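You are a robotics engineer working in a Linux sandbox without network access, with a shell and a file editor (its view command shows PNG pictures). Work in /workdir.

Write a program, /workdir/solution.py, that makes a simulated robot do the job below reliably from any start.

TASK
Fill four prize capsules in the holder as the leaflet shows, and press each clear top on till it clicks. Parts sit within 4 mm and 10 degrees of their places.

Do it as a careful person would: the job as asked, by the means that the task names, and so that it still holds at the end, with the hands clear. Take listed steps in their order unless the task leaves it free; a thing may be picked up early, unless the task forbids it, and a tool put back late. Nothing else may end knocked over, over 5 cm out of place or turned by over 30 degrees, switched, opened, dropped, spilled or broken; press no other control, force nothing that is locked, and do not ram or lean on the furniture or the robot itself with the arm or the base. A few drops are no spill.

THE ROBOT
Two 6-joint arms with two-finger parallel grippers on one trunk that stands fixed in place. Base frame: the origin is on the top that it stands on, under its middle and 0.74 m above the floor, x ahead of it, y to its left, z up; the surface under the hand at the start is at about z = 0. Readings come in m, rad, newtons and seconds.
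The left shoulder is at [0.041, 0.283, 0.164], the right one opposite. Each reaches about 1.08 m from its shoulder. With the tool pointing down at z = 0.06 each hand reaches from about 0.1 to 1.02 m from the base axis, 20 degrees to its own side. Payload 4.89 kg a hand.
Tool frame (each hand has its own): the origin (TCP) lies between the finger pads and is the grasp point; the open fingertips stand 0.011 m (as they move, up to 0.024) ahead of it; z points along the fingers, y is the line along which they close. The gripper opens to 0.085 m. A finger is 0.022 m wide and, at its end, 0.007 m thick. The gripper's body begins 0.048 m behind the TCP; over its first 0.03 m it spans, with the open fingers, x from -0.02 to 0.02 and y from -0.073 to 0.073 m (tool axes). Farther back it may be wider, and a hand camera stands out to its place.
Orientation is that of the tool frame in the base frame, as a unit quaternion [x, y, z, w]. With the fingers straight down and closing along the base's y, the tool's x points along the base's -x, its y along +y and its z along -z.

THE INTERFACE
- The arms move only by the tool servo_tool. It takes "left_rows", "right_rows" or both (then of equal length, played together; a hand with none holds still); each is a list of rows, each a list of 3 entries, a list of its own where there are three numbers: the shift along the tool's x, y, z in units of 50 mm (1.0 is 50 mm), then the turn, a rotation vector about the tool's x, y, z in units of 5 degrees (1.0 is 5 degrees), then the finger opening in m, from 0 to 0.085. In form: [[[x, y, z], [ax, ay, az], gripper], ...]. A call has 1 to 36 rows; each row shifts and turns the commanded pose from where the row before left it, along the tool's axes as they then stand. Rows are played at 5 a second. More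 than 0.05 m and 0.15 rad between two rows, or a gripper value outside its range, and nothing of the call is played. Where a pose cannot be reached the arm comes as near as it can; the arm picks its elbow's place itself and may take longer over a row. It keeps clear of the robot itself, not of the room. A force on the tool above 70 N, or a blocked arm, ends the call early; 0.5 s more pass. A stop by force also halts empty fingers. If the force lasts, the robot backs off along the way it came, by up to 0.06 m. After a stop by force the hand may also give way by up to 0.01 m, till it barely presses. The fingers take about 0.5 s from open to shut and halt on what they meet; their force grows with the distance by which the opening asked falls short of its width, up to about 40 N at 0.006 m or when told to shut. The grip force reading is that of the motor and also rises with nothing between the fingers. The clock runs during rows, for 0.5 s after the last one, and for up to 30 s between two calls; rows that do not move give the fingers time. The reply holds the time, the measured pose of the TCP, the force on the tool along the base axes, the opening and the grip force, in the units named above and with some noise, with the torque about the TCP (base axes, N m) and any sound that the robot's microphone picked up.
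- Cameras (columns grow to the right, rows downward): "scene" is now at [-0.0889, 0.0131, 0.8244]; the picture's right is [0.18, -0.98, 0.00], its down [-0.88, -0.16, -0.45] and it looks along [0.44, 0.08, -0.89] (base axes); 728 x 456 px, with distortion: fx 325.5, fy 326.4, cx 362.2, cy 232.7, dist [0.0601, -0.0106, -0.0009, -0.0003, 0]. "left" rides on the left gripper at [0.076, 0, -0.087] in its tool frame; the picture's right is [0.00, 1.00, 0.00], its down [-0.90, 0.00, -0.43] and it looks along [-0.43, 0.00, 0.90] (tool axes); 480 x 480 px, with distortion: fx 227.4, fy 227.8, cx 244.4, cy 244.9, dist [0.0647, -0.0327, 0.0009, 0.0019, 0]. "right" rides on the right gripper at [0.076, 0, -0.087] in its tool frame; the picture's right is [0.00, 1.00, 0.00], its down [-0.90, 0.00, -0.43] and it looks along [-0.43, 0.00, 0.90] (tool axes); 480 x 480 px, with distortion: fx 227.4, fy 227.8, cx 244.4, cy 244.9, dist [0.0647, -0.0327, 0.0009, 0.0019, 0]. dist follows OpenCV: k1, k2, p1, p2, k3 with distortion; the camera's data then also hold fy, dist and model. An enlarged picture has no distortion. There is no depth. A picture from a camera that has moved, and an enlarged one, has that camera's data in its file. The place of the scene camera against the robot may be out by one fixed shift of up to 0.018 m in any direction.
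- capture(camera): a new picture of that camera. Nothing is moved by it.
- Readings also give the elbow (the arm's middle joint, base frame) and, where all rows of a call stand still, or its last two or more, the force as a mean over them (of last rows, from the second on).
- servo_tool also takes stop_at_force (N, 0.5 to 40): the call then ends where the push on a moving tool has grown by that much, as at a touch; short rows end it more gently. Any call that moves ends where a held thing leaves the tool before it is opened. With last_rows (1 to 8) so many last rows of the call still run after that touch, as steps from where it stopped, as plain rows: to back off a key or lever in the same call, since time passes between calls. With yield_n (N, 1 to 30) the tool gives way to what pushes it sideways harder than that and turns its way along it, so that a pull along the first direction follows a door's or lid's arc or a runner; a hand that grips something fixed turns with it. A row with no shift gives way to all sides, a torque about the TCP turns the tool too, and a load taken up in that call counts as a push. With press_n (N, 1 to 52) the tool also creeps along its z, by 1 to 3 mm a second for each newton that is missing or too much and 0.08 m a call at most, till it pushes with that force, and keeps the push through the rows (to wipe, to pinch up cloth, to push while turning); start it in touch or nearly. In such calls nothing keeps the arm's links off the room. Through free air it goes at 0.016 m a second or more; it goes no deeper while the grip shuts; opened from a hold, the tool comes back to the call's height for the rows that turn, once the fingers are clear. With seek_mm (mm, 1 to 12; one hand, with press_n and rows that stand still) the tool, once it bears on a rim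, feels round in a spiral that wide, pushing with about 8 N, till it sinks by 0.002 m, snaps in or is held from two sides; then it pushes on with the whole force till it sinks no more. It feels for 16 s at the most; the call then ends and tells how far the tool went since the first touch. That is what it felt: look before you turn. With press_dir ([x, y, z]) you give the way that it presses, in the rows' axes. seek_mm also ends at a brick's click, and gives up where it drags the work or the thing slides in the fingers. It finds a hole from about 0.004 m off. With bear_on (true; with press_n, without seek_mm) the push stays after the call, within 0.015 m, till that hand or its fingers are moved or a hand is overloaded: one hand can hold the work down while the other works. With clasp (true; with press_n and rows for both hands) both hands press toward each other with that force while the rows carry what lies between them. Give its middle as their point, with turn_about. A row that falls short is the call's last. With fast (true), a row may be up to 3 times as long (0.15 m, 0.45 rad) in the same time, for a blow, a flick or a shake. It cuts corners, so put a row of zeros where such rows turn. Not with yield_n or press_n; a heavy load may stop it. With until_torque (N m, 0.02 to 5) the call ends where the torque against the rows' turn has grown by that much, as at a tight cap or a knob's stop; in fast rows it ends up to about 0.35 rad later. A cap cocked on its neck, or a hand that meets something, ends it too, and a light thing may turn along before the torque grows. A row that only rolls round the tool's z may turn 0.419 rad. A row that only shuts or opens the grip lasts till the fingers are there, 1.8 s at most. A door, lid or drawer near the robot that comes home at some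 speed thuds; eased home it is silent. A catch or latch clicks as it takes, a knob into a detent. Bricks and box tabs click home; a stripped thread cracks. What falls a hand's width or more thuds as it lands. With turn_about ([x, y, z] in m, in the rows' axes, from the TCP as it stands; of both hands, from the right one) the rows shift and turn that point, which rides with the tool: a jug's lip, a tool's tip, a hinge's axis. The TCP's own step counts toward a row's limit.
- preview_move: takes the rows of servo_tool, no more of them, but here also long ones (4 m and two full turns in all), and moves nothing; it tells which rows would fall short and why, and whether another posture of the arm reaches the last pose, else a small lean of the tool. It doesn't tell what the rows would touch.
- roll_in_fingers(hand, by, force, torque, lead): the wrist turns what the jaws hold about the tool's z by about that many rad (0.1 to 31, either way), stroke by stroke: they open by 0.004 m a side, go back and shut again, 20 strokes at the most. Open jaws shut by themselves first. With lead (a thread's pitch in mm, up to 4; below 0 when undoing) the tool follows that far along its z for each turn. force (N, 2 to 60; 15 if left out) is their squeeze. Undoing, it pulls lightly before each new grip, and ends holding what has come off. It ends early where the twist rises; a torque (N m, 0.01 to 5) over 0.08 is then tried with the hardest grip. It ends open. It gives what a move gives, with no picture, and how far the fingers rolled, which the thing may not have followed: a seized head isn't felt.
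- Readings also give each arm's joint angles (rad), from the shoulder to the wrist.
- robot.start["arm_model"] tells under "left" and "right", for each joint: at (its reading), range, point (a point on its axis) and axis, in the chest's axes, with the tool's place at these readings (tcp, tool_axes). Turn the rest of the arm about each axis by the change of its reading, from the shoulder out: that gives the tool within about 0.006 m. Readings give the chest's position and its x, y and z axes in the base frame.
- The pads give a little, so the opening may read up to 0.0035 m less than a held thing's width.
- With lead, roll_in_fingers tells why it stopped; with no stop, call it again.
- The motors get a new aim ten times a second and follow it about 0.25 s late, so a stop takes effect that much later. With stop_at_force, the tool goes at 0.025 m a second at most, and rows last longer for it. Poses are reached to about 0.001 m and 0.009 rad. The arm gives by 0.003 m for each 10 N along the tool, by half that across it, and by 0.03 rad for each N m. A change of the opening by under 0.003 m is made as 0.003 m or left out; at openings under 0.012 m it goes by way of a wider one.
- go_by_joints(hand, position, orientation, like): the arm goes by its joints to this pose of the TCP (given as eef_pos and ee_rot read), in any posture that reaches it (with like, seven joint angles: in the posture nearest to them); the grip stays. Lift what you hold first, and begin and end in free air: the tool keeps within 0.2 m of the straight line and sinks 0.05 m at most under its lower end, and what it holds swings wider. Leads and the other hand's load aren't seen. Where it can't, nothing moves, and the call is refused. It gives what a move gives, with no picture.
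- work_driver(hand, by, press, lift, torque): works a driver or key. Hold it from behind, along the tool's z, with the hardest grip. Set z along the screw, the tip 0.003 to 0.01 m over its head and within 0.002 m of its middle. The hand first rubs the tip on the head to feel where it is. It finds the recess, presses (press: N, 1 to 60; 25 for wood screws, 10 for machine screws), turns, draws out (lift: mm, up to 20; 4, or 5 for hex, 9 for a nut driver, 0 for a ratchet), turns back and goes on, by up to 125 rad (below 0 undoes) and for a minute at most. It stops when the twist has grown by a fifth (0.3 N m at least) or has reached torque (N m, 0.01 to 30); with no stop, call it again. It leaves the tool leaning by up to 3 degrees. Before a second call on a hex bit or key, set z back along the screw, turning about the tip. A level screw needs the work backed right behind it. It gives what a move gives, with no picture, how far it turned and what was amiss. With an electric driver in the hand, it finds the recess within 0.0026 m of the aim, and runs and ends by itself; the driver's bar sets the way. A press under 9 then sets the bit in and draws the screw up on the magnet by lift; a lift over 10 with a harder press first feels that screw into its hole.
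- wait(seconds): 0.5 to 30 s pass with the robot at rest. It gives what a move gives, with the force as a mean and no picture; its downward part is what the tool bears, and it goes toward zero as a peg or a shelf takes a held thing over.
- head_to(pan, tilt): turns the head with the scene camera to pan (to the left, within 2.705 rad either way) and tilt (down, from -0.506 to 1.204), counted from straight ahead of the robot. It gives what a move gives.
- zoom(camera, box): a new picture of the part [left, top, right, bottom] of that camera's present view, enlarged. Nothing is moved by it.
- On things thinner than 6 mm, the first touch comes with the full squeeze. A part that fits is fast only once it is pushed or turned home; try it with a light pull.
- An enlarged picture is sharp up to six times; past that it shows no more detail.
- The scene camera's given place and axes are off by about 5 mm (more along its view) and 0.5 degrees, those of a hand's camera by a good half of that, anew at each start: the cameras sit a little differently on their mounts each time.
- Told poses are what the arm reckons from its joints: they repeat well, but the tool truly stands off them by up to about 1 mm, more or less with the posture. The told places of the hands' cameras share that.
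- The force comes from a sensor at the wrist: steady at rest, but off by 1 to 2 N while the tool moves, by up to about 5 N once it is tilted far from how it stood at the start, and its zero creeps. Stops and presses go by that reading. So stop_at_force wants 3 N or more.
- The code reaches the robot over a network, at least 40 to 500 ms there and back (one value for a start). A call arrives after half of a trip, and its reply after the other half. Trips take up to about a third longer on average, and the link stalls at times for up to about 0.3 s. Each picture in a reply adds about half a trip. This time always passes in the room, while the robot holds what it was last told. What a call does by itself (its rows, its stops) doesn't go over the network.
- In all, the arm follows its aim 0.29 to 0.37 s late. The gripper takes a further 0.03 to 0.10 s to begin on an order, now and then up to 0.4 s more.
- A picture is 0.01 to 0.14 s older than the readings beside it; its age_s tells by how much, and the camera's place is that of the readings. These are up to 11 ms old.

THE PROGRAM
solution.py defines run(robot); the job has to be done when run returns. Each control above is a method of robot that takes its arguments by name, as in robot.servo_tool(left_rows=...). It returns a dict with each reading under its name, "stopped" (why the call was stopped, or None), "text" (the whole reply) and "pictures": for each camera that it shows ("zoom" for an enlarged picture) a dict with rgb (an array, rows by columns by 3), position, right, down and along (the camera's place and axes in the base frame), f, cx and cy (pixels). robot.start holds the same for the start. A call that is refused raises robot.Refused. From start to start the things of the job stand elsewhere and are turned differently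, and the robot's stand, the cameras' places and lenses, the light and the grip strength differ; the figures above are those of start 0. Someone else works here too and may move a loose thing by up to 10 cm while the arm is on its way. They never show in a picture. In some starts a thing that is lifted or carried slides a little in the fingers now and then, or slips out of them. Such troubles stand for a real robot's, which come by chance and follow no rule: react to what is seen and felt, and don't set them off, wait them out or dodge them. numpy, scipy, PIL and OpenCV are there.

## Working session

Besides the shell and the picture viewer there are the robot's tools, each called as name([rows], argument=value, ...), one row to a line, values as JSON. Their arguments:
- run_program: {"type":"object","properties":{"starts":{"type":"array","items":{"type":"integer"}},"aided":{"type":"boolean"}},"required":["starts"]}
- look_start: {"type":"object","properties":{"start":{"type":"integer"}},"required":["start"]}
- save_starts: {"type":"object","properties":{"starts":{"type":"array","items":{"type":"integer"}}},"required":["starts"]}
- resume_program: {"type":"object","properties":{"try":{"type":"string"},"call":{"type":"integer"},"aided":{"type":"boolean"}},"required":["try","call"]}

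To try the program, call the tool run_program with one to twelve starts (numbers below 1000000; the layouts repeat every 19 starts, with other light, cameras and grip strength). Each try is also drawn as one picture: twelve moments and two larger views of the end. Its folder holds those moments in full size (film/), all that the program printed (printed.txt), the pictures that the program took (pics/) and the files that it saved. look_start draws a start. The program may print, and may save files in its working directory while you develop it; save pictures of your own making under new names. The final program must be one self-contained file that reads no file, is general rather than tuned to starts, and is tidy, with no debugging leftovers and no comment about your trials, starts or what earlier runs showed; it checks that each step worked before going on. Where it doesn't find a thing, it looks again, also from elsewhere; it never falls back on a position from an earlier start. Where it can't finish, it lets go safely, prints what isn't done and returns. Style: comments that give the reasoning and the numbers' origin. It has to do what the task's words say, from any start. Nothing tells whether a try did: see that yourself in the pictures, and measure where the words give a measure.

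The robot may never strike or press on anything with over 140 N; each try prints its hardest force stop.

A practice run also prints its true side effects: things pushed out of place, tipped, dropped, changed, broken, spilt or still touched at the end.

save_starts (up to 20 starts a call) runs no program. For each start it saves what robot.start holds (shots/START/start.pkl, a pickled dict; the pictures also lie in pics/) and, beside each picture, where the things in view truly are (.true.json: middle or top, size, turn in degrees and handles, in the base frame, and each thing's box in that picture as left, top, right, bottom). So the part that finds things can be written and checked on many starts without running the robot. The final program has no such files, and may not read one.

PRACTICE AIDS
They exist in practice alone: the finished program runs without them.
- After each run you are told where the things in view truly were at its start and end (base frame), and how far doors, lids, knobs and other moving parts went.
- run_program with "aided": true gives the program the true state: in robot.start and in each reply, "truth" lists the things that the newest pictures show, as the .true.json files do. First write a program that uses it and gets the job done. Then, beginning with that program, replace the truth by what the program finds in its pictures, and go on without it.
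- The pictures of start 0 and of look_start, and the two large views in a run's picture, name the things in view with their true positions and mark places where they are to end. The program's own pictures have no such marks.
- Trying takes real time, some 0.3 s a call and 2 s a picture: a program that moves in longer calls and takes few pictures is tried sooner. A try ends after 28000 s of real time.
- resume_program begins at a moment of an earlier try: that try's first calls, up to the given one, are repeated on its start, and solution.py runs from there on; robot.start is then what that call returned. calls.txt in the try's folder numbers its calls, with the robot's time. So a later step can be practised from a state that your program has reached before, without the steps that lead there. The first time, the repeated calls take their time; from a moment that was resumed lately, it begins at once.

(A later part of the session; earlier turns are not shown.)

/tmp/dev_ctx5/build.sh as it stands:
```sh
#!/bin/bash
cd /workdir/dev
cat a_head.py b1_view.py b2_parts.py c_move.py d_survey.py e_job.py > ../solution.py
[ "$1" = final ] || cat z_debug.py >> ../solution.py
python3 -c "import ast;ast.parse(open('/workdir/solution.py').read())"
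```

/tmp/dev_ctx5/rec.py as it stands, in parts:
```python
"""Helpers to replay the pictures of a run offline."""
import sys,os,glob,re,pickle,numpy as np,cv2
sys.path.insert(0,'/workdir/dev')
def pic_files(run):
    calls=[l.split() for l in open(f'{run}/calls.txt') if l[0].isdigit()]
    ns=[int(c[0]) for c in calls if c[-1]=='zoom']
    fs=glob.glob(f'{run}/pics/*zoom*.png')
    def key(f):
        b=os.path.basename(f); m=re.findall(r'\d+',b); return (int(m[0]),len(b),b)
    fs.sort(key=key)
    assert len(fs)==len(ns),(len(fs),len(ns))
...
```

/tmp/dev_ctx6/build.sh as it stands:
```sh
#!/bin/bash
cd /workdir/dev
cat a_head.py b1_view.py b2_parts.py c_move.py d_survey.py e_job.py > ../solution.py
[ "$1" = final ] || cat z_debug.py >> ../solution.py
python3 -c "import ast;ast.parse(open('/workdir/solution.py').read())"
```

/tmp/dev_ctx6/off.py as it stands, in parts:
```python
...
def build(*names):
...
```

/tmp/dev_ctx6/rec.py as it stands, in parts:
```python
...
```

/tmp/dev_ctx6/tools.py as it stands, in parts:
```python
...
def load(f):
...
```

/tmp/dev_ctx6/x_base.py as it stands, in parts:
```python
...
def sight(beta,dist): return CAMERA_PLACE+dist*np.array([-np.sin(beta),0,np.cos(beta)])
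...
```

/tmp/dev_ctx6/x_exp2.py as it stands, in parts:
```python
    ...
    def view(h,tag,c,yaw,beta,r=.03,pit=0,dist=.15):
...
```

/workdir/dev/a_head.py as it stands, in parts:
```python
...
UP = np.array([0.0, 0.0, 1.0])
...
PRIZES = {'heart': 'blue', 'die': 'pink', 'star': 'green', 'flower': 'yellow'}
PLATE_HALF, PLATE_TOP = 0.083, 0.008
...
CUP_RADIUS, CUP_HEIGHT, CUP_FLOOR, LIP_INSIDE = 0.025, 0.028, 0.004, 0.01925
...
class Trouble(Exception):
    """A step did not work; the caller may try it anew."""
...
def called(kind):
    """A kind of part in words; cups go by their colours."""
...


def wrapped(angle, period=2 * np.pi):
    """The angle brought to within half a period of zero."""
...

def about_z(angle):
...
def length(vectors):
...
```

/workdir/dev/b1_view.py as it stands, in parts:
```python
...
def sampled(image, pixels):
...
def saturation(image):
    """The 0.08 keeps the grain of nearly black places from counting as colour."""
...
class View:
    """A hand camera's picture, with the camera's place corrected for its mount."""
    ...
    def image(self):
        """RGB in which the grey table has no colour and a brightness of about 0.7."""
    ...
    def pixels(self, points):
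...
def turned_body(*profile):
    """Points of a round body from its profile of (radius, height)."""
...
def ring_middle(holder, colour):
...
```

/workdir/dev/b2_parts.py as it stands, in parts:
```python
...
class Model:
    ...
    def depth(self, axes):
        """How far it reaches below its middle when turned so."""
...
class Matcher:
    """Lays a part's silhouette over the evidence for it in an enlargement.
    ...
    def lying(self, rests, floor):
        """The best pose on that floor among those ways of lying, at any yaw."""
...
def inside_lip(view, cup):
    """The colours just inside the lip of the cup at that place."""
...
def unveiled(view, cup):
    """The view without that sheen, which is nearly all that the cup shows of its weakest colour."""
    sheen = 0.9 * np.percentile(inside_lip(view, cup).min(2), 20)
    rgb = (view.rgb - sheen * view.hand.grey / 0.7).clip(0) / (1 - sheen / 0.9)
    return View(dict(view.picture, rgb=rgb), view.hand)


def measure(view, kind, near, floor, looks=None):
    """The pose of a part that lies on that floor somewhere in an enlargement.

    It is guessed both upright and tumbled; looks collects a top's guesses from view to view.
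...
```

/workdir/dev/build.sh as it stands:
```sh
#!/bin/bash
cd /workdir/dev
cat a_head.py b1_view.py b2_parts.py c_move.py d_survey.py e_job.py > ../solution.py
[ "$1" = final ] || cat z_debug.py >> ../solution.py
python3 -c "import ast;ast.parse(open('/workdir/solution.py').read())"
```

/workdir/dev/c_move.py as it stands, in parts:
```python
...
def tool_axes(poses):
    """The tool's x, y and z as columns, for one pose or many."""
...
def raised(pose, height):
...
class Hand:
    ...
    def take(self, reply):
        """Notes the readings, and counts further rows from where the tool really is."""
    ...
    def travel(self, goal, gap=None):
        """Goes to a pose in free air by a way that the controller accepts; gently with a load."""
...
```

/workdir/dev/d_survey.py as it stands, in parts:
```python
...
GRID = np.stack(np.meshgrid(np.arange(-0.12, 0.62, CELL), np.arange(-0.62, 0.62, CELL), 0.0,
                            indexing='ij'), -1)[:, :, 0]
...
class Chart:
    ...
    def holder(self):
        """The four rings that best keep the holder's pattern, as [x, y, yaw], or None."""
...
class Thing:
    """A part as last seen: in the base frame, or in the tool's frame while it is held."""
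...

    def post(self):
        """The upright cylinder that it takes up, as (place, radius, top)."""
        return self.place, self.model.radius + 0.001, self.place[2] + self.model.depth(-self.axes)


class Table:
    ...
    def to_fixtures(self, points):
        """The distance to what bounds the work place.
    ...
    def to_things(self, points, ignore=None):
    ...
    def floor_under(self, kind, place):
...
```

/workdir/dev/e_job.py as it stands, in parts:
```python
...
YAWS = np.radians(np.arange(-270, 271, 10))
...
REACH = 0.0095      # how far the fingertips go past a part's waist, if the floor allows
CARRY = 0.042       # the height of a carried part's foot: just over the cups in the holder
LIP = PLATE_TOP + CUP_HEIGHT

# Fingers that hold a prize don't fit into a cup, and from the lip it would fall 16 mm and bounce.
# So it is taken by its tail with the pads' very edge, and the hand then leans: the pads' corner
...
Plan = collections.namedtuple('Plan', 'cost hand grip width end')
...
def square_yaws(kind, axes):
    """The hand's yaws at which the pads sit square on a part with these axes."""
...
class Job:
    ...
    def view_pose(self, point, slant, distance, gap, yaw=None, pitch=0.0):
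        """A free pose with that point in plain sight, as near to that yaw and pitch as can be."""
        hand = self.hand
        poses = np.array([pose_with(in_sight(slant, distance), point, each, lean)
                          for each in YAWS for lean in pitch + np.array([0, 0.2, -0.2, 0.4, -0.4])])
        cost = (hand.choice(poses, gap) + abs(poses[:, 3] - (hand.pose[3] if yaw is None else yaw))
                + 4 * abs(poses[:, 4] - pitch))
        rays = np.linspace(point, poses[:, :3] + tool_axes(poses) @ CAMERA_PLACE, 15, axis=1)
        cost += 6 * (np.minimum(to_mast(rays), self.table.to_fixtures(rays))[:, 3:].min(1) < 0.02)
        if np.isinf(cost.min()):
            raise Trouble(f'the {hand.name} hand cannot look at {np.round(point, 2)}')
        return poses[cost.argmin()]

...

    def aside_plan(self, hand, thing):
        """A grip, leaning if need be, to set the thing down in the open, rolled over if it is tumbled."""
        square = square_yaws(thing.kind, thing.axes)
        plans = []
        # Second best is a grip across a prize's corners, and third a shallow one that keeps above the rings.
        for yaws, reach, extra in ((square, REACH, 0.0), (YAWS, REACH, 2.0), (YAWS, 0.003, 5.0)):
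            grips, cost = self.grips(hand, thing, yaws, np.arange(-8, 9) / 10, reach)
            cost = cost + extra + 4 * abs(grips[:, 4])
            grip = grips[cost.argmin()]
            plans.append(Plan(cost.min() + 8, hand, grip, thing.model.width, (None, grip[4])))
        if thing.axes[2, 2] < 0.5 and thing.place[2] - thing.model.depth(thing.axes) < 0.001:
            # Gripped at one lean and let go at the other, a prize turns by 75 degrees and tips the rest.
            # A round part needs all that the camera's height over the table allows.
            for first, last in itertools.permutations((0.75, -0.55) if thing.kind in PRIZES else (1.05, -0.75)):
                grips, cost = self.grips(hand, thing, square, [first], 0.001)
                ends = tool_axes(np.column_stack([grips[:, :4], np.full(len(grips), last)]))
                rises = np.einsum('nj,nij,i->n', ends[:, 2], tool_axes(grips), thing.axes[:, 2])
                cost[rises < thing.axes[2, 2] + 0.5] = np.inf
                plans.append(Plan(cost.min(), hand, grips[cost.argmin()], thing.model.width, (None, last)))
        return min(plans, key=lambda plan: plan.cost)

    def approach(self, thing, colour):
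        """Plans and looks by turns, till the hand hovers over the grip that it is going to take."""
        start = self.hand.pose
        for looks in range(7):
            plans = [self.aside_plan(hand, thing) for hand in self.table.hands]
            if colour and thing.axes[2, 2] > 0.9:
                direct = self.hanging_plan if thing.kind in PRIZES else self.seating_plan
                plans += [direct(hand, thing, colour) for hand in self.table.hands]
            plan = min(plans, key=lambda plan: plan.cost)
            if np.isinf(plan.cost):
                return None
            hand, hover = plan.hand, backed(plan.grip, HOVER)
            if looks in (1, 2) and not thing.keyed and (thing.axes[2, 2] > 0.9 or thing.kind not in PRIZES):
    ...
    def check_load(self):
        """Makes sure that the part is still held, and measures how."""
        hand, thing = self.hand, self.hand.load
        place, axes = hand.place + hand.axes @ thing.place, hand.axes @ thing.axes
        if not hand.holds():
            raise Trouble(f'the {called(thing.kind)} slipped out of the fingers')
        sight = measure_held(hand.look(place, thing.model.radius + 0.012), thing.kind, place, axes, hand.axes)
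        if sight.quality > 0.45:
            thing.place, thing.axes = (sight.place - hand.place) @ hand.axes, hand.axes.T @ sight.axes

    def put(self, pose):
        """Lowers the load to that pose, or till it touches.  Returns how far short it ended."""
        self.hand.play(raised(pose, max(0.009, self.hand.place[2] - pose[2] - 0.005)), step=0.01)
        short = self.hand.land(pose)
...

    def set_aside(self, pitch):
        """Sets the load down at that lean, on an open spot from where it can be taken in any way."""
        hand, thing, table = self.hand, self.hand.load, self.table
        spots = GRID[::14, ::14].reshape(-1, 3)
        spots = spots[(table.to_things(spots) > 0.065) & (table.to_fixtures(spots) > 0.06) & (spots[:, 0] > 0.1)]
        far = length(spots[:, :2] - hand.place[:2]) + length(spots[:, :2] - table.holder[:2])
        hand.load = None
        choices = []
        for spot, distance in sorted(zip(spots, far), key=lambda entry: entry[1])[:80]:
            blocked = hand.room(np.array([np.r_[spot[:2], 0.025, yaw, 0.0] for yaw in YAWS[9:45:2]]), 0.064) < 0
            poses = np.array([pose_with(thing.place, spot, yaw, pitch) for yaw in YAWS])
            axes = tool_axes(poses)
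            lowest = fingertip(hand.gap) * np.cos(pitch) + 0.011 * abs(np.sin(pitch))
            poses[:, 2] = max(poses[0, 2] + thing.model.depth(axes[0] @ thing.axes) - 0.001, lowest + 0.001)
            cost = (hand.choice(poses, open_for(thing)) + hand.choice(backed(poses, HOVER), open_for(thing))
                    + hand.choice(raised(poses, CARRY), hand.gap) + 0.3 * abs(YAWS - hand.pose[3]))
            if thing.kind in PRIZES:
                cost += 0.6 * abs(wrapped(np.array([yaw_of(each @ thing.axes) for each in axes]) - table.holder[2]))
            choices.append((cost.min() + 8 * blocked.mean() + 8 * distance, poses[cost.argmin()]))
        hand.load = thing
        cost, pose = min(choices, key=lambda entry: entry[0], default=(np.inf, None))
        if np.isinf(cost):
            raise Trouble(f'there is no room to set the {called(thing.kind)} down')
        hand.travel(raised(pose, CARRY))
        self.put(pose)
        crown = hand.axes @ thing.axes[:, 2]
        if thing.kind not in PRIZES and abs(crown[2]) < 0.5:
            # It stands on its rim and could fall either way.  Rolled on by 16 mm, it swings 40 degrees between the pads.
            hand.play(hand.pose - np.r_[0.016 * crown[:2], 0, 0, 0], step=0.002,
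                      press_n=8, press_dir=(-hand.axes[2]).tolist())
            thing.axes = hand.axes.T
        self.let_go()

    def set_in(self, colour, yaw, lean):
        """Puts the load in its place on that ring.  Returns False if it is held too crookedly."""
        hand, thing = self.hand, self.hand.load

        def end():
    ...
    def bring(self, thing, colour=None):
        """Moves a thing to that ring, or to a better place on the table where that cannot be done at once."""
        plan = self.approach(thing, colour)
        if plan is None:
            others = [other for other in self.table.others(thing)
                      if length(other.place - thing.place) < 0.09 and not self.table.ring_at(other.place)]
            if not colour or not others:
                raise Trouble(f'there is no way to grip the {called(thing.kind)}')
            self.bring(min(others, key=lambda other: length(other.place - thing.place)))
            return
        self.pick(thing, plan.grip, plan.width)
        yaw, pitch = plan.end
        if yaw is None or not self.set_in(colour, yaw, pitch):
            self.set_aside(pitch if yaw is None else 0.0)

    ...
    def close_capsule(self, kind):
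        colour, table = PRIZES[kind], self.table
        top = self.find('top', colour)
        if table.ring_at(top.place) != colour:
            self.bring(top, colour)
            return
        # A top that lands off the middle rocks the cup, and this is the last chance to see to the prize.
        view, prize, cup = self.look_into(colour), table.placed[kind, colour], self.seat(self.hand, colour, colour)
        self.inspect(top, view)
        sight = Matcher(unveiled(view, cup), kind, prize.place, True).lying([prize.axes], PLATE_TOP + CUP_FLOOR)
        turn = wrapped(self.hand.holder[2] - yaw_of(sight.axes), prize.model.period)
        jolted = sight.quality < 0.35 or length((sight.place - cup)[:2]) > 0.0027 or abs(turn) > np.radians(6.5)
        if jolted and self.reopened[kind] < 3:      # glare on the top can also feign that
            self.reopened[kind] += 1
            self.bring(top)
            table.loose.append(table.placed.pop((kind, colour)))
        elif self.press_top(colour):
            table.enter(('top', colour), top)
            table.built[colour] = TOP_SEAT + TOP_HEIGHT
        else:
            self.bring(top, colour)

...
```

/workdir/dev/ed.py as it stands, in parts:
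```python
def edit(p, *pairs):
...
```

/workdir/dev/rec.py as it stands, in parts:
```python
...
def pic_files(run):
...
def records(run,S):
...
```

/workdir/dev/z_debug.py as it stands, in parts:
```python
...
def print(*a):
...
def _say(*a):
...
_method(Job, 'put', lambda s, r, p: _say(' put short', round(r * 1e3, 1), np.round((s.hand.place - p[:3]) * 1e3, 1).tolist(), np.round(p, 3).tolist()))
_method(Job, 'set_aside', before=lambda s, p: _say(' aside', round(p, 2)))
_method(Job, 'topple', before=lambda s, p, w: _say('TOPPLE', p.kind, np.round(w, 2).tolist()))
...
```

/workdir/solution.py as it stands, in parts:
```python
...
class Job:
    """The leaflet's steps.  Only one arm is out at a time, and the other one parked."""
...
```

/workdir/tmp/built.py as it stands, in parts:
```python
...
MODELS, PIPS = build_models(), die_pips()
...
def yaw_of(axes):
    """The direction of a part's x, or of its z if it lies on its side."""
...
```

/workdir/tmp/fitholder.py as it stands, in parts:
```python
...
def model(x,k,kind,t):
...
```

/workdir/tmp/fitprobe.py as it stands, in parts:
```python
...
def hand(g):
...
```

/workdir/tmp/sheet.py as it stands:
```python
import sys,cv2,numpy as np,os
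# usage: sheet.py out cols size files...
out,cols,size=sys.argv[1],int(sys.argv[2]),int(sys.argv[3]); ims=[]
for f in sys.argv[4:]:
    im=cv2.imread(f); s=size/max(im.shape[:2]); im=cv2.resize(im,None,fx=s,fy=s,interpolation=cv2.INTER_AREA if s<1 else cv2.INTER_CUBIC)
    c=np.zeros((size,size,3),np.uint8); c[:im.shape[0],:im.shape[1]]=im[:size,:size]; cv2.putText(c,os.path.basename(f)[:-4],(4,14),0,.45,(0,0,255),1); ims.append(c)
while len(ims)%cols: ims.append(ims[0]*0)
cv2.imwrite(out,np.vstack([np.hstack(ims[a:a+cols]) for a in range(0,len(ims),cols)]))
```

```bash
cd /workdir; grep -h "under flower" runs/061_start141/log.txt; cat tmp/ov.py | head -40; python3 dev/rec.py tmp/a.png 4 400 061_start148:363,415,477 061_start140:395
```

```text
[458 690s]  under flower q 0.44 off 1.0 turn -1 err [1.5, 0.3, -0.0] yaw 1 tilt 0/0
# ov.py cols run:n,n ... : picture with the fitted silhouette and the evidence
import sys; sys.path.insert(0,'/workdir/dev')
from off import *; import rec
S=build('a_head.py','b1_view.py','b2_parts.py')
out=[]
for a in sys.argv[2:]:
    run,ns=a.split(':'); ns=set(map(int,ns.split(',')))
    for tag,n,view,args,truth in rec.records('/workdir/runs/'+run,S):
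        if n not in ns or tag=='cup': continue
        v=view(); kind=args[0]; r=(S.measure if tag=='lie' else S.measure_held)(v,*args)
        im=np.clip(np.sqrt(v.image().clip(0))*255,0,255).astype(np.uint8)[...,::-1].copy()
        m=S.painted(v,kind,r.place,r.axes,1.0,0.15)
        ev=(S.evidence(v.image(),kind,v.scale(r.place)).clip(0,1)*255).astype(np.uint8); ev=cv2.cvtColor(ev,cv2.COLOR_GRAY2BGR)
        for th,c in ((0,(0,255,255)),(0.6,(0,255,0))):
            for I in (im,ev): cv2.drawContours(I,cv2.findContours((m>th).astype(np.uint8),cv2.RETR_LIST,cv2.CHAIN_APPROX_NONE)[0],-1,c,1)
        t=np.vstack([cv2.resize(im,(300,300),interpolation=cv2.INTER_AREA),cv2.resize(ev,(300,300),interpolation=cv2.INTER_AREA)])
        cv2.putText(t,f'{n} q{r.quality:.2f} z{r.axes[2,2]:.1f}',(3,14),0,0.5,(0,0,255),1); out.append(t)
c=int(sys.argv[1]); out+=[out[0]*0]*(-len(out)%c)
cv2.imwrite('/workdir/tmp/a.png',np.vstack([np.hstack(out[i:i+c]) for i in range(0,len(out),c)]))
```

View /workdir/tmp/a.png

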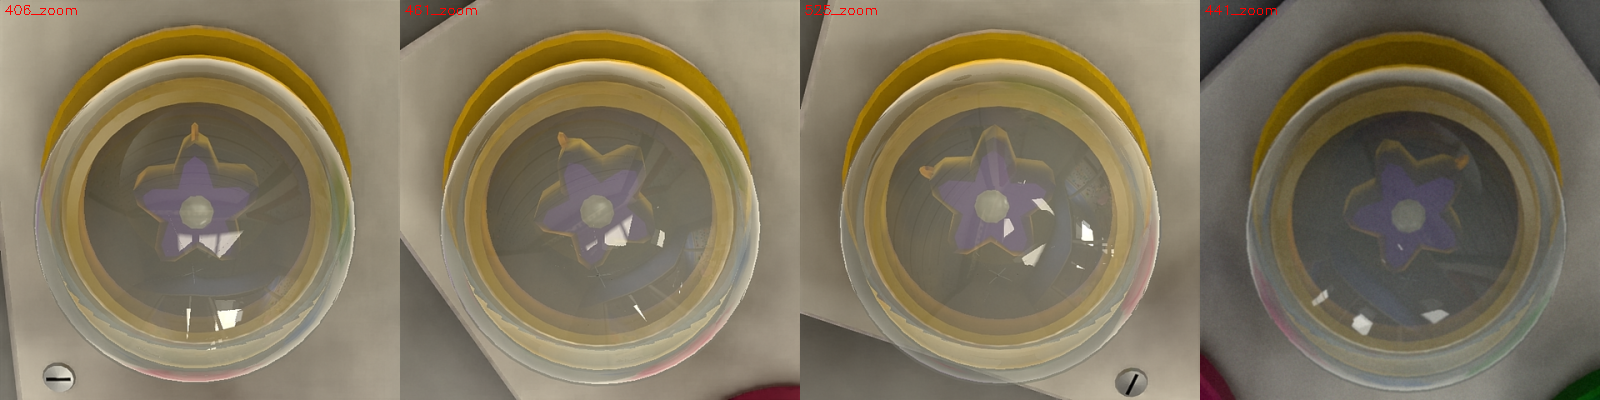

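```bash
cd /workdir; cat dev/off.py; cat > tmp/t40.py <<'EOF'
import sys,glob,re,json,pickle; sys.path.insert(0,'/workdir/dev')
from off import *; import rec
S=build('a_head.py','b1_view.py','b2_parts.py')
def unders(pat,kinds):
    for run in sorted(glob.glob('/workdir/runs/'+pat)):
        files=rec.pic_files(run); R=pickle.load(open(run+'/rec.pkl','rb'))
        for l in open(run+'/log.txt'):
            m=re.match(r'\[(\d+) .* under (\w+) q (\S+)',l)
            if not m or m.group(2) not in kinds: continue
            n=int(m.group(1)); r=[x for x in R if x[1]<n][-1]
            h=rec.H(); h.name,h.mount,h.grey,h.holder,h.pose=r[2],r[3],r[4],r[5],None
            j=json.load(open(files[n][:-4]+'.json'))
            pic={k:np.array(v) if isinstance(v,list) else v for k,v in j.items()}
            pic['rgb']=cv2.imread(files[n])[...,::-1].copy()
            yield run[-3:],n,m.group(2),float(m.group(3)),S.View(pic,h)
if __name__=='__main__':
  for run,n,kind,q,v in unders('061_*',['flower']):
    cup=S.ring_middle(v.hand.holder,S.PRIZES[kind])+0.014*S.UP
    u=S.unveiled(v,cup); place=cup-0.0025*S.UP
    pts=place+S.turned_body((0.0045,0.0075),(0.0055,0.0075))
    c=S.sampled(u.image(),u.pixels(pts)[None])
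    hue=cv2.cvtColor(c,cv2.COLOR_RGB2HSV)[...,0]
    s=S.Matcher(u,kind,place,True).lying([S.about_z(v.hand.holder[2])],0.012)
    print(run,n,q,round(s.quality,2),'hue',np.percentile(hue,[10,50,90]).round(),'sat',np.percentile(S.saturation(c),[10,50,90]).round(2),np.median(c[0],0).round(2))
EOF
python3 tmp/t40.py
```

```text
import sys,os,glob,json,pickle,time,importlib.util,numpy as np,cv2
sys.path.insert(0,'/workdir/dev')
from tools import load,grid
np.set_printoptions(suppress=True,linewidth=200,precision=4)
def build(*names):
    src=''.join(open('/workdir/dev/'+n).read() for n in names); open('/workdir/tmp/built.py','w').write(src)
    spec=importlib.util.spec_from_file_location('built','/workdir/tmp/built.py'); S=importlib.util.module_from_spec(spec); spec.loader.exec_module(S); return S
class FakeHand:
    def __init__(s,side): s.side=side; s.pose=None; s.mount=np.zeros(6); s.grey=np.full(3,180.)
def survey(S,run):
    V=[]
    for side,n in ((1,'left'),(-1,'right')):
        h=FakeHand(side); vs=[S.View(load(f),h) for f in sorted(glob.glob(f'{run}/pics/*_{n}.png'))[1:5]]
        h.grey=np.median(np.concatenate([v.rgb[:270].reshape(-1,3) for v in vs]),0); V+=vs
    return V
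138 584 0.53 0.53 hue [257. 259. 266.] sat [0.08 0.39 0.42] [0.28 0.22 0.41]
139 381 0.61 0.61 hue [259. 264. 284.] sat [0.09 0.43 0.47] [0.29 0.2  0.43]
140 395 0.41 0.4 hue [254. 259. 265.] sat [0.2  0.28 0.34] [0.26 0.22 0.35]
141 458 0.44 0.44 hue [257. 262. 265.] sat [0.11 0.26 0.44] [0.33 0.27 0.43]
142 375 0.35 0.35 hue [259. 263. 269.] sat [0.14 0.27 0.31] [0.23 0.19 0.29]
142 414 0.34 0.34 hue [260. 264. 268.] sat [0.18 0.26 0.31] [0.22 0.19 0.29]
142 459 0.36 0.36 hue [260. 264. 269.] sat [0.22 0.27 0.32] [0.22 0.18 0.28]
143 350 0.43 0.43 hue [259. 264. 271.] sat [0.2  0.29 0.34] [0.27 0.22 0.34]
144 369 0.57 0.57 hue [260. 261. 266.] sat [0.19 0.4  0.45] [0.26 0.19 0.39]
145 331 0.49 0.49 hue [257. 262. 269.] sat [0.15 0.3  0.35] [0.27 0.22 0.36]
146 380 0.6 0.6 hue [261. 263. 265.] sat [0.14 0.4  0.44] [0.27 0.2  0.38]
147 448 0.51 0.51 hue [263. 264. 267.] sat [0.11 0.42 0.45] [0.39 0.28 0.55]
148 363 0.33 0.34 hue [262. 265. 273.] sat [0.11 0.27 0.31] [0.23 0.19 0.3 ]
148 415 0.21 0.21 hue [260. 266. 278.] sat [0.05 0.23 0.26] [0.25 0.21 0.3 ]
148 477 0.36 0.36 hue [ 42. 264. 275.] sat [0.12 0.27 0.31] [0.24 0.2  0.29]
149 354 0.57 0.56 hue [255. 260. 265.] sat [0.15 0.43 0.46] [0.25 0.19 0.39]
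```

```bash
cd /workdir; cat > tmp/t41.py <<'EOF'
from t40 import *
import collections
out=collections.defaultdict(list)
for run,n,kind,q,v in unders('0[56][51]_*',['flower','star','heart']):
    cup=S.ring_middle(v.hand.holder,S.PRIZES[kind])+0.014*S.UP
    u=S.unveiled(v,cup); place=cup-0.0025*S.UP; row=[]
    for k in (1,1.7,2.5):
        g=u.hand.grey; im=u.rgb/g; lo=im.min(2,keepdims=True)
        w=S.View(dict(u.picture,rgb=(lo+k*(im-lo))*g),u.hand)
        s=S.Matcher(w,kind,place,True).lying([S.about_z(v.hand.holder[2])],0.012)
        row.append((s.quality,S.length((s.place-cup)[:2])*1e3,np.degrees(S.wrapped(v.hand.holder[2]-S.yaw_of(s.axes),S.MODELS[kind].period))))
    out[kind].append(row)
for kind,r in out.items():
    r=np.array(r); print(kind,len(r),'q min/med',r[...,0].min(0).round(2),np.median(r[...,0],0).round(2),'off mean/max',r[...,1].mean(0).round(2),r[...,1].max(0).round(1),'turn rms/max',np.sqrt((r[...,2]**2).mean(0)).round(1),abs(r[...,2]).max(0).round(1))
EOF
cd tmp; python3 t41.py
```

```text
flower 24 q min/med [0.21 0.47 0.56] [0.5  0.59 0.65] off mean/max [1.02 0.96 0.99] [2.5 2.6 2.3] turn rms/max [2.7 2.  1.6] [6.  5.3 4. ]
star 20 q min/med [0.7  0.78 0.79] [0.8  0.85 0.86] off mean/max [0.8  0.8  0.83] [1.8 1.8 1.9] turn rms/max [1.1 0.9 0.9] [2.6 2.4 2.5]
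heart 20 q min/med [0.68 0.73 0.74] [0.8  0.85 0.88] off mean/max [0.76 0.79 0.8 ] [2.1 2.  2. ] turn rms/max [1.8 2.6 2.1] [3.6 5.8 5.3]
```

```bash
cd /workdir/dev; PYTHONPATH=. python3 - <<'EOF'
from ed import edit
edit('b2_parts.py', ('''    """The view without that sheen, which is nearly all that the cup shows of its weakest colour."""
    sheen = 0.9 * np.percentile(inside_lip(view, cup).min(2), 20)
    rgb = (view.rgb - sheen * view.hand.grey / 0.7).clip(0) / (1 - sheen / 0.9)
    return View(dict(view.picture, rgb=rgb), view.hand)
''', '''    """The view without that sheen, which is nearly all that the cup shows of its weakest colour.

    Toward the top's crown the sheen is stronger, so the colours that remain are deepened too.
    """
    sheen = 0.9 * np.percentile(inside_lip(view, cup).min(2), 20)
    image = (view.image() - sheen).clip(0) / (1 - sheen / 0.9)
    image += 1.5 * (image - image.min(2, keepdims=True))
    return View(dict(view.picture, rgb=image * view.hand.grey / 0.7), view.hand)
'''))
edit('e_job.py',
('''length((sight.place - cup)[:2]) > 0.0027 or abs(turn) > np.radians(6.5)''', '''length((sight.place - cup)[:2]) > 0.0025 or abs(turn) > np.radians(6.5)'''),
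('''    def aside_plan(self, hand, thing):
        """A grip, leaning if need be, to set the thing down in the open, rolled over if it is tumbled."""
        square = square_yaws(thing.kind, thing.axes)
        plans = []
        # Second best is a grip across a prize's corners, and third a shallow one that keeps above the rings.
        for yaws, reach, extra in ((square, REACH, 0.0), (YAWS, REACH, 2.0), (YAWS, 0.003, 5.0)):
            grips, cost = self.grips(hand, thing, yaws, np.arange(-8, 9) / 10, reach)
            cost = cost + extra + 4 * abs(grips[:, 4])
            grip = grips[cost.argmin()]
            plans.append(Plan(cost.min() + 8, hand, grip, thing.model.width, (None, grip[4])))
        if thing.axes[2, 2] < 0.5 and thing.place[2] - thing.model.depth(thing.axes) < 0.001:
            # Gripped at one lean and let go at the other, a prize turns by 75 degrees and tips the rest.
            # A round part needs all that the camera's height over the table allows.
            for first, last in itertools.permutations((0.75, -0.55) if thing.kind in PRIZES else (1.05, -0.75)):
                grips, cost = self.grips(hand, thing, square, [first], 0.001)
                ends = tool_axes(np.column_stack([grips[:, :4], np.full(len(grips), last)]))
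                rises = np.einsum('nj,nij,i->n', ends[:, 2], tool_axes(grips), thing.axes[:, 2])
                cost[rises < thing.axes[2, 2] + 0.5] = np.inf
                plans.append(Plan(cost.min(), hand, grips[cost.argmin()], thing.model.width, (None, last)))
        return min(plans, key=lambda plan: plan.cost)

    def approach(self, thing, colour):
        """Plans and looks by turns, till the hand hovers over the grip that it is going to take."""
        start = self.hand.pose
        for looks in range(7):
            plans = [self.aside_plan(hand, thing) for hand in self.table.hands]
            if colour and thing.axes[2, 2] > 0.9:
                direct = self.hanging_plan if thing.kind in PRIZES else self.seating_plan
                plans += [direct(hand, thing, colour) for hand in self.table.hands]
            plan = min(plans, key=lambda plan: plan.cost)
            if np.isinf(plan.cost):
                return None
''', '''    def rolling_plan(self, hand, thing):
        """A grip at one lean, to let a tumbled thing go at the other.

        A prize turns by 75 degrees and tips the rest.  A round part needs all that the camera's
        height over the table allows.
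        """
        plans = []
        for first, last in itertools.permutations((0.75, -0.55) if thing.kind in PRIZES else (1.05, -0.75)):
            grips, cost = self.grips(hand, thing, square_yaws(thing.kind, thing.axes), [first], 0.001)
            ends = tool_axes(np.column_stack([grips[:, :4], np.full(len(grips), last)]))
            rises = np.einsum('nj,nij,i->n', ends[:, 2], tool_axes(grips), thing.axes[:, 2])
            cost[rises < thing.axes[2, 2] + 0.5] = np.inf
            plans.append(Plan(cost.min(), hand, grips[cost.argmin()], thing.model.width, (None, last)))
        return min(plans, key=lambda plan: plan.cost)

    def aside_plan(self, hand, thing):
        """A grip, leaning if need be, to set the thing down in the open just as it lies."""
        plans = []
        # Second best is a grip across a prize's corners, and third a shallow one that keeps above the rings.
        for yaws, reach, extra in ((square_yaws(thing.kind, thing.axes), REACH, 0.0),
                                   (YAWS, REACH, 2.0), (YAWS, 0.003, 5.0)):
            grips, cost = self.grips(hand, thing, yaws, np.arange(-8, 9) / 10, reach)
            cost = cost + extra + 4 * abs(grips[:, 4])
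            grip = grips[cost.argmin()]
            plans.append(Plan(cost.min() + DETOUR, hand, grip, thing.model.width, (None, grip[4])))
        return min(plans, key=lambda plan: plan.cost)

    def onward_plans(self, thing, colour):
        """The plans that get a thing further as it lies: right side up, or else to that ring."""
        if thing.axes[2, 2] < 0.5 and thing.place[2] - thing.model.depth(thing.axes) < 0.001:
            return [self.rolling_plan(hand, thing) for hand in self.table.hands]
        if colour and thing.axes[2, 2] > 0.9:
            direct = self.hanging_plan if thing.kind in PRIZES else self.seating_plan
            return [direct(hand, thing, colour) for hand in self.table.hands]
        return []

    def approach(self, thing, colour):
        """Plans and looks by turns, till the hand hovers over the grip that it is going to take."""
        start = self.hand.pose
        for looks in range(7):
            plan = min(self.onward_plans(thing, colour) + [self.aside_plan(hand, thing) for hand in self.table.hands],
                       key=lambda plan: plan.cost)
            if np.isinf(plan.cost):
                return None
'''),
('''LIP = PLATE_TOP + CUP_HEIGHT
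''', '''LIP = PLATE_TOP + CUP_HEIGHT
DETOUR = 8.0        # the cost of a move that only makes room; a cost of 1 is about that of changing arms
'''),
('''    def set_aside(self, pitch):
        """Sets the load down at that lean, on an open spot from where it can be taken in any way."""
        hand, thing, table = self.hand, self.hand.load, self.table
        spots = GRID[::14, ::14].reshape(-1, 3)
        spots = spots[(table.to_things(spots) > 0.065) & (table.to_fixtures(spots) > 0.06) & (spots[:, 0] > 0.1)]
        far = length(spots[:, :2] - hand.place[:2]) + length(spots[:, :2] - table.holder[:2])
        hand.load = None
        choices = []
''', '''    def aside_poses(self, thing, pitch):
        """Poses at that lean that set a held thing on an open spot of the table, the best first."""
        hand, table = self.hand, self.table
        spots = GRID[::14, ::14].reshape(-1, 3)
        spots = spots[(table.to_things(spots) > 0.065) & (table.to_fixtures(spots) > 0.06) & (spots[:, 0] > 0.1)]
        far = length(spots[:, :2] - hand.place[:2]) + length(spots[:, :2] - table.holder[:2])
        choices = []
'''),
('''            if thing.kind in PRIZES:
                cost += 0.6 * abs(wrapped(np.array([yaw_of(each @ thing.axes) for each in axes]) - table.holder[2]))
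            choices.append((cost.min() + 8 * blocked.mean() + 8 * distance, poses[cost.argmin()]))
        hand.load = thing
        cost, pose = min(choices, key=lambda entry: entry[0], default=(np.inf, None))
        if np.isinf(cost):
            raise Trouble(f'there is no room to set the {called(thing.kind)} down')
        hand.travel(raised(pose, CARRY))
''', '''            if thing.kind in PRIZES:
                cost += 0.6 * abs(wrapped(np.array([yaw_of(each @ thing.axes) for each in axes]) - table.holder[2]))
            # Every third yaw round the best one is choice enough.
            choices += list(zip(cost + 8 * blocked.mean() + 8 * distance, poses))[cost.argmin() % 3::3]
        return [pose for cost, pose in sorted(choices, key=lambda entry: entry[0]) if np.isfinite(cost)]

    def set_aside(self, pitch, colour=None):
        """Sets the load down at that lean, if it can be on a spot from where it gets further."""
        hand, thing = self.hand, self.hand.load

        def leads_on(pose):
            plans = self.onward_plans(thing.at_rest(pose, self.table), colour)
            return min((plan.cost for plan in plans), default=0.0) < DETOUR
        hand.load = None        # what follows is planned for the empty hand
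        poses = self.aside_poses(thing, pitch)
        pose = next(itertools.chain(filter(leads_on, poses[:150]), poses), None)
        hand.load = thing
        if pose is None:
            raise Trouble(f'there is no room to set the {called(thing.kind)} down')
        hand.travel(raised(pose, CARRY))
'''),
('''            # It stands on its rim and could fall either way.  Rolled on by 16 mm, it swings 40 degrees between the pads.
''', '''            # On its rim it could fall either way.  Rolled on by 16 mm, it swings 40 degrees between the pads.
'''),
('''        hand, thing = self.hand, self.hand.load
        thing.place, thing.axes, hand.load = hand.place + hand.axes @ thing.place, hand.axes @ thing.axes, None
        # It comes to rest on whichever side is nearest to lying flat.
        side = abs(thing.axes[2]).argmax()
        down = thing.axes[:, side] * np.sign(thing.axes[2, side])
        thing.axes = Rotation.align_vectors([UP], [down])[0].as_matrix() @ thing.axes
        thing.place[2] = self.table.floor_under(thing.kind, thing.place) + thing.model.depth(thing.axes)
        self.table.loose.append(thing)
        self.scene, thing.looks = thing.place, []
        held = hand.gap
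''', '''        hand = self.hand
        thing, held, hand.load = hand.load.at_rest(hand.pose, self.table), hand.gap, None
        self.table.loose.append(thing)
        self.scene = thing.place
'''),
('''            self.set_aside(pitch if yaw is None else 0.0)''', '''            self.set_aside(pitch if yaw is None else 0.0, colour)'''))
edit('d_survey.py', ('''    def post(self):''', '''    def at_rest(self, pose, table):
        """A held thing as it would lie if let go at that pose: on the side that is nearest to flat."""
        thing, axes = Thing(self.kind, pose[:3] + tool_axes(pose) @ self.place, 1.0), tool_axes(pose) @ self.axes
        side = abs(axes[2]).argmax()
        thing.axes = Rotation.align_vectors([UP], [axes[:, side] * np.sign(axes[2, side])])[0].as_matrix() @ axes
        thing.place[2] = table.floor_under(self.kind, thing.place) + self.model.depth(thing.axes)
        thing.keyed = self.keyed
        return thing

    def post(self):'''))
edit('z_debug.py', ("before=lambda s, p: _say(' aside', round(p, 2))", "before=lambda s, p, c=None: _say(' aside', round(p, 2))"))
EOF
./build.sh; awk 'length>120{print FILENAME": "FNR": "length}' a_head.py b1_view.py b2_parts.py c_move.py d_survey.py e_job.py; cat resume.py; python3 resume.py 061_start138 | tr '\n' ' ' | cut -c1-1500
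```

```text
"""resume.py RUN [CALL]: lists the saved states, or appends one to solution.py"""
import sys,pickle
S=pickle.load(open(f'/workdir/runs/{sys.argv[1]}/states.pkl','rb'))
if len(sys.argv)<3:
    print(' '.join(f"{n}:{len(s['placed'])}" for n,s in S.items()))
else:
    open('/workdir/solution.py','a').write('\nRESUME.append('+repr(S[int(sys.argv[2])]).replace('np.float64','').replace('np.True_','True').replace('np.False_','False').replace('np.float32','')+')\n')
54:0 73:0 90:0 92:1 110:1 112:2 129:2 146:2 148:3 165:3 182:3 184:4 213:4 240:4 256:4 272:4 288:4 304:4 320:4 336:4 354:4 370:4 381:4 402:4 423:4 445:5 469:5 481:6 503:6 505:7 527:7 541:8 547:8 564:8 581:8 591:9 608:9 618:10 636:10 653:10 663:11 689:11 700:12 
```

```bash
cd /workdir; dev/build.sh; python3 dev/resume.py 061_start138 213; cat >> solution.py <<'EOF'
_undone = Job.undone
Job.undone = lambda self: [s for s in _undone(self) if s[1] == 'heart' and s[0] != self.close_capsule]
EOF
```

```text
(no output)
```

resume_program(try="061_start138", call=213, aided=true)

```text
start 138: the program ran to its end; ended at 581 s after 92 calls; force stops 0; side effects: none; picture: runs/062_start138/film.png
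truly, at the start (base frame, m): capsule cup middle [0.221, 0.322, 0.014], turned 162.0 degrees; dice prize middle [0.316, 0.298, 0.009], turned 26.0 degrees; capsule cup middle [0.116, 0.025, 0.014], turned 158.0 degrees; heart prize middle [0.417, -0.049, 0.008], turned 54.0 degrees; capsule cup middle [0.434, 0.183, 0.014], turned 110.0 degrees; flower prize middle [0.319, 0.208, 0.008], turned 0.0 degrees; capsule cup middle [0.105, 0.185, 0.014], turned -38.0 degrees; star prize middle [0.347, -0.044, 0.008], turned 86.0 degrees; capsule top middle [0.296, -0.141, 0.014], turned 21.0 degrees; capsule top middle [0.246, -0.281, 0.014], turned 178.0 degrees; capsule top middle [0.252, 0.192, 0.014], turned -105.0 degrees; capsule top middle [0.462, -0.25, 0.014], turned -139.0 degrees; leaflet middle [0.584, 0.05, 0.133], turned -90.0 degrees; twine reel middle [0.62, 0.53, 0.03], turned 180.0 degrees; twine reel middle [0.61, 0.64, 0.03], turned -140.0 degrees; twine reel middle [0.62, -0.43, 0.03], turned -100.0 degrees
truly, at the end (base frame, m): capsule cup middle [0.248, 0.092, 0.022], turned 163.0 degrees; dice prize middle [0.316, 0.298, 0.009], turned 26.0 degrees; capsule cup middle [0.248, 0.008, 0.022], turned 133.0 degrees; heart prize middle [0.248, 0.008, 0.02], turned -90.0 degrees; capsule cup middle [0.332, 0.091, 0.022], turned 110.0 degrees; flower prize middle [0.319, 0.208, 0.008], turned 0.0 degrees; capsule cup middle [0.332, 0.008, 0.022], turned -38.0 degrees; star prize middle [0.347, -0.044, 0.008], turned 86.0 degrees; capsule top middle [0.294, -0.146, 0.014], turned 20.0 degrees; capsule top middle [0.246, -0.281, 0.014], turned 178.0 degrees; capsule top middle [0.252, 0.192, 0.014], turned -105.0 degrees; capsule top middle [0.462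, -0.25, 0.014], turned -139.0 degrees; case cover middle [0.392, 0.738, 0.058], turned -90.0 degrees; twine reel middle [0.61, 0.64, 0.03], turned -140.0 degrees; twine reel middle [0.62, 0.53, 0.03], turned 180.0 degrees
```

```bash
cd /workdir; cut -c1-170 runs/062_*/log.txt
```

```text
[217 416s]  lie heart l [0.324, -0.113, 0.01] q 0.98 err [0.1, -1.0, -0.2] yaw -1 tilt 90/90
[220 420s]  lie heart l [0.322, -0.115, 0.007] q 0.92 err [-1.6, -3.0, -3.0] yaw -178 tilt 0/90
[223 425s]  lie heart l [0.324, -0.113, 0.01] q 0.98 err [0.4, -0.9, -0.2] yaw 1 tilt 90/90
[226 429s]  lie heart l [0.325, -0.114, 0.008] q 0.92 err [1.0, -2.0, -3.0] yaw -61 tilt 0/90
[229 434s]  lie heart l [0.324, -0.113, 0.01] q 0.98 err [0.1, -0.8, -0.2] yaw -0 tilt 90/90
[232 438s]  lie heart l [0.324, -0.113, 0.01] q 0.98 err [0.0, -0.8, -0.2] yaw -1 tilt 90/90
[232 438s] pick heart left [0.324, -0.113, 0.026, -2.406, 0.0]
[238 451s]  held heart q 0.86 moved [0.2, 0.9, 0.0] err [0.6, -0.3, -0.5] yaw 2 tilt 87/90 | exp err [-0.2, 0.2, -0.5] yaw 0 tilt 90/90 gap 0.0232 25.6
[238 451s]  aside 0.0
[243 465s]  put short 0.9 [-0.2, -0.6, 0.7] [0.384, -0.117, 0.026, -0.524, 0.0]
[248 474s]  lie heart l [0.385, -0.118, 0.01] q 0.98 err [0.8, -0.9, -0.2] yaw 0 tilt 90/90
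[248 474s] pick heart left [0.399, -0.126, 0.028, -0.521, 0.75]
[254 487s]  held heart q 0.86 moved [0.5, -0.1, -0.0] err [0.7, -1.3, -0.3] yaw -0 tilt 90/90 | exp err [1.1, -1.4, -0.6] yaw -1 tilt 90/90 gap 0.0228 18.6
[254 487s]  aside -0.55
[259 502s]  put short 1.8 [0.2, 0.0, 1.8] [0.372, -0.116, 0.029, 0.0, -0.55]
[264 511s]  lie heart l [0.383, -0.117, 0.008] q 0.97 err [0.5, -1.1, 0.0] yaw 0 tilt 0/0
[264 511s] pick heart left [0.377, -0.108, 0.034, -0.779, 0.0]
[270 524s]  held heart q 0.79 moved [0.0, -0.1, -0.3] err [0.7, -1.0, 0.1] yaw 4 tilt 0/1 | exp err [0.8, -0.9, -0.2] yaw 2 tilt 0/1 gap 0.0208 17.3
[273 528s]  held heart q 0.81 moved [-0.0, -0.0, -0.0] err [-0.1, -0.5, -0.2] yaw 14 tilt 31/33 | exp err [-0.1, -0.5, -0.2] yaw 14 tilt 31/33 gap 0.0208 17.8
[276 535s]  put short 0.8 [0.4, -0.6, 0.4] [0.253, 0.003, 0.058, -0.823, 0.55]
[282 544s]  cup blue True err [1.2, -0.3, 0.0] tilt 0/0
[282 544s]  lie heart l [0.244, 0.012, 0.019] q 0.89 err [1.2, 0.2, -0.0] yaw -0 tilt 0/0
[282 544s]  nudge [-4.3, 4.8] 6
[292 559s]  cup blue True err [1.1, -0.3, 0.0] tilt 0/0
[292 559s]  lie heart l [0.247, 0.009, 0.019] q 0.90 err [0.5, -0.2, -0.0] yaw -1 tilt 0/0
[292 559s]  nudge [-2.0, 1.4] 0
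[302 574s]  cup blue True err [1.1, -0.4, 0.0] tilt 0/0
[302 574s]  lie heart l [0.248, 0.007, 0.019] q 0.90 err [-0.1, -0.7, -0.0] yaw 1 tilt 0/0
All four capsules are filled and closed.
[304 580s] end
[0 0s] VERDICT h 0.0 0, blue:top?, pink:dice?, pink:top?, green:star?, green:top?, yellow:flower?, yellow:top?
```

```bash
cd /workdir; cat runs/055_*/log.txt runs/06[01]_*/log.txt | grep " held " | awk '{k=$4; if(k=="blue"||k=="pink"||k=="green"||k=="yellow")k="cup"; print k,$6}' | sort -k1,1 -k2,2n | awk '{a[$1]=a[$1]" "$2; n[$1]++} END{for(k in a){print k,n[k],substr(a[k],1,90)}}'; cat runs/055_*/log.txt runs/06[01]_*/log.txt | grep " held \(heart\|star\|flower\|die\) q 0.[0-4]" | cut -c1-200
```

```text
star 59  0.80 0.80 0.81 0.82 0.82 0.83 0.84 0.85 0.85 0.86 0.86 0.86 0.86 0.86 0.87 0.87 0.87 0.87
[0.314, 1  0.077,
{} 16  in in in in in in in in in in in in in in in in
flower 62  0.73 0.74 0.74 0.74 0.75 0.75 0.75 0.76 0.76 0.76 0.77 0.77 0.78 0.78 0.78 0.79 0.79 0.79
[0.181, 1  0.078,
[0.298, 2  0.078, 0.079,
die 66  0.57 0.61 0.68 0.69 0.70 0.71 0.71 0.72 0.73 0.73 0.75 0.76 0.76 0.76 0.76 0.76 0.77 0.78
[0.248, 1  0.075,
[0.249, 1  0.074,
[0.226, 1  0.07,
[0.232, 1  0.084,
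[0.227, 1  0.077,
heart 92  0.72 0.72 0.76 0.77 0.78 0.78 0.79 0.80 0.80 0.80 0.80 0.80 0.80 0.80 0.80 0.80 0.80 0.81
cup 252  0.23 0.27 0.27 0.28 0.29 0.33 0.37 0.39 0.39 0.53 0.55 0.57 0.58 0.59 0.62 0.62 0.63 0.64
[0.384, 2  0.069, 0.078,
[0.356, 1  0.073,
[0.305, 1  0.052,
[0.286, 1  0.082,
top 201  0.55 0.57 0.63 0.65 0.65 0.67 0.67 0.68 0.68 0.70 0.70 0.70 0.70 0.72 0.73 0.73 0.73 0.73
[0.341, 1  0.065,
[0.308, 1  0.083,
```

```bash
cd /workdir; nproc; cat > tmp/t42.py <<'EOF'
import sys,glob; sys.path.insert(0,'/workdir/dev')
from off import *; import rec
from multiprocessing import Pool
S=build('a_head.py','b1_view.py','b2_parts.py')
def one(run):
    out=[]
    for tag,n,view,args,truth in rec.records(run,S):
        if tag!='lie' or args[0] not in S.PRIZES or args[2]>0.009: continue
        kind,near,floor=args; t=[a for a in truth if kind.replace('die','dice') in a['name']]
        if not t or np.linalg.norm(np.array(t[0]['centre'][:2])-near[:2])>0.02: continue
        try: v=view()
        except KeyError: continue
        m=S.Matcher(v,kind,near,False)
        ways=[S.about_z(k*np.pi/2) for k in range(4 if kind=='die' else 1)],S.MODELS[kind].tumbled
        a,b=[m.lying(r,floor).quality for r in ways]
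        out.append((kind,45<t[0]['tilt']<135 or kind=='die' and t[0]['tilt']>45,a,b,run[-12:],n))
    return out
R=sum(Pool(4).map(one,glob.glob('/workdir/runs/06[012]_*')),[])
for kind in S.PRIZES:
    for tum in (False,True):
        r=sorted((b-a,a,b) for k,t,a,b,_,_ in R if k==kind and t==tum)
        if r: print(kind,tum,len(r),'lead',np.round([x[0] for x in (r[:9] if tum else r[::-1][:9])],2).tolist(),'median',round(r[len(r)//2][0],2))
EOF
time python3 tmp/t42.py
```

```text
2
heart False 66 lead [-0.029999999329447746, -0.029999999329447746, -0.03999999910593033, -0.03999999910593033, -0.03999999910593033, -0.05000000074505806, -0.05000000074505806, -0.05000000074505806, -0.05000000074505806] median -0.08
heart True 47 lead [0.009999999776482582, 0.009999999776482582, 0.009999999776482582, 0.009999999776482582, 0.009999999776482582, 0.019999999552965164, 0.019999999552965164, 0.019999999552965164, 0.019999999552965164] median 0.07
die False 34 lead [-0.20000000298023224, -0.2199999988079071, -0.23999999463558197, -0.25, -0.25, -0.25999999046325684, -0.25999999046325684, -0.25999999046325684, -0.25999999046325684] median -0.28
die True 8 lead [0.23000000417232513, 0.25, 0.25999999046325684, 0.3100000023841858, 0.3400000035762787, 0.4000000059604645, 0.4000000059604645, 0.41999998688697815] median 0.34
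star False 39 lead [-0.07000000029802322, -0.07000000029802322, -0.07000000029802322, -0.07999999821186066, -0.09000000357627869, -0.12999999523162842, -0.14000000059604645, -0.15000000596046448, -0.1599999964237213] median -0.21
flower False 39 lead [-0.05000000074505806, -0.05000000074505806, -0.05999999865889549, -0.05999999865889549, -0.05999999865889549, -0.07000000029802322, -0.07000000029802322, -0.07999999821186066, -0.07999999821186066] median -0.12
flower True 2 lead [0.05000000074505806, 0.14000000059604645] median 0.14
real	0m22.502s
user	0m42.599s
sys	0m0.167s
```

```bash
cd /workdir; sed -i 's/ or args\[2\]>0.009: continue/: continue/; s/m=S.Matcher(v,kind,near,False)/m=S.Matcher(v,kind,near,floor>0.009)/; s/out.append((kind,/out.append((kind+("C" if floor>0.009 else "P" if floor>0 else ""),/; s/for kind in S.PRIZES:/for kind in sorted({r[0] for r in R}):/; s/np.round(\[x\[0\] for x in/np.round([float(x[0]) for x in/; s#runs/06\[012\]_\*.)#runs/06[012]_*'"'"')+glob.glob("/workdir/runs/055_*")+glob.glob("/workdir/runs/04[0-9]_*/")#' tmp/t42.py; sed -i 's/def one(run):/def one(run):\n    if not os.path.exists(run+"\/rec.pkl"): return []/; s/t=\[a for a in truth if/t=[a for a in truth or [] if/; s/kind,near,floor=args;/kind,near,floor=args[:3];/' tmp/t42.py; time python3 tmp/t42.py
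```

```text
die False 67 lead [-0.14, -0.2, -0.21, -0.22, -0.24, -0.24, -0.24, -0.25, -0.25] median -0.28
die True 12 lead [0.23, 0.25, 0.26, 0.3, 0.31, 0.31, 0.32, 0.34, 0.4] median 0.32
dieC False 82 lead [0.31, 0.19, 0.06, 0.05, -0.02, -0.02, -0.03, -0.03, -0.05] median -0.31
flower False 83 lead [-0.04, -0.04, -0.05, -0.05, -0.05, -0.06, -0.06, -0.06, -0.06] median -0.11
flower True 5 lead [0.04, 0.05, 0.05, 0.1, 0.14] median 0.05
flowerC False 100 lead [-0.01, -0.02, -0.02, -0.02, -0.02, -0.02, -0.03, -0.03, -0.03] median -0.19
heart False 102 lead [-0.03, -0.04, -0.04, -0.04, -0.04, -0.04, -0.04, -0.04, -0.05] median -0.09
heart True 33 lead [0.01, 0.01, 0.01, 0.06, 0.06, 0.06, 0.07, 0.07, 0.07] median 0.07
heartC False 113 lead [0.02, 0.02, 0.02, 0.01, 0.0, -0.0, -0.0, -0.01, -0.01] median -0.09
heartC True 86 lead [-0.0, 0.0, 0.01, 0.01, 0.01, 0.01, 0.01, 0.01, 0.01] median 0.03
heartP False 2 lead [-0.03, -0.08] median -0.03
heartP True 14 lead [0.01, 0.01, 0.02, 0.02, 0.02, 0.02, 0.02, 0.02, 0.03] median 0.02
star False 78 lead [-0.07, -0.07, -0.07, -0.07, -0.07, -0.08, -0.09, -0.11, -0.12] median -0.2
star True 2 lead [0.28, 0.3] median 0.3
starC False 89 lead [-0.02, -0.03, -0.04, -0.05, -0.05, -0.11, -0.12, -0.13, -0.14] median -0.39
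real	1m7.143s
user	2m9.778s
sys	0m0.208s
```

```bash
cd /workdir; cat >> tmp/t42.py <<'EOF'
print([r for r in R if r[0]=='dieC' and r[3]-r[2]>-0.06])
EOF
python3 tmp/t42.py | tail -1 | sed 's/np.float32//g' | cut -c1-1200
```

```text
[('dieC', False, (0.2844039), (0.2666695), '48_start107/', 397), ('dieC', False, (0.2898489), (0.23979291), '48_start103/', 458), ('dieC', False, (0.26866558), (0.24930334), '48_start108/', 392), ('dieC', False, (0.22996776), (0.28937837), '48_start102/', 448), ('dieC', False, (0.22661074), (0.53229535), '48_start105/', 379), ('dieC', False, (0.17914197), (0.23194817), '48_start106/', 406), ('dieC', False, (0.3148246), (0.28897184), '48_start100/', 451), ('dieC', False, (0.2912357), (0.26411086), '48_start104/', 483), ('dieC', False, (0.23057264), (0.4196428), '48_start109/', 421)]
```

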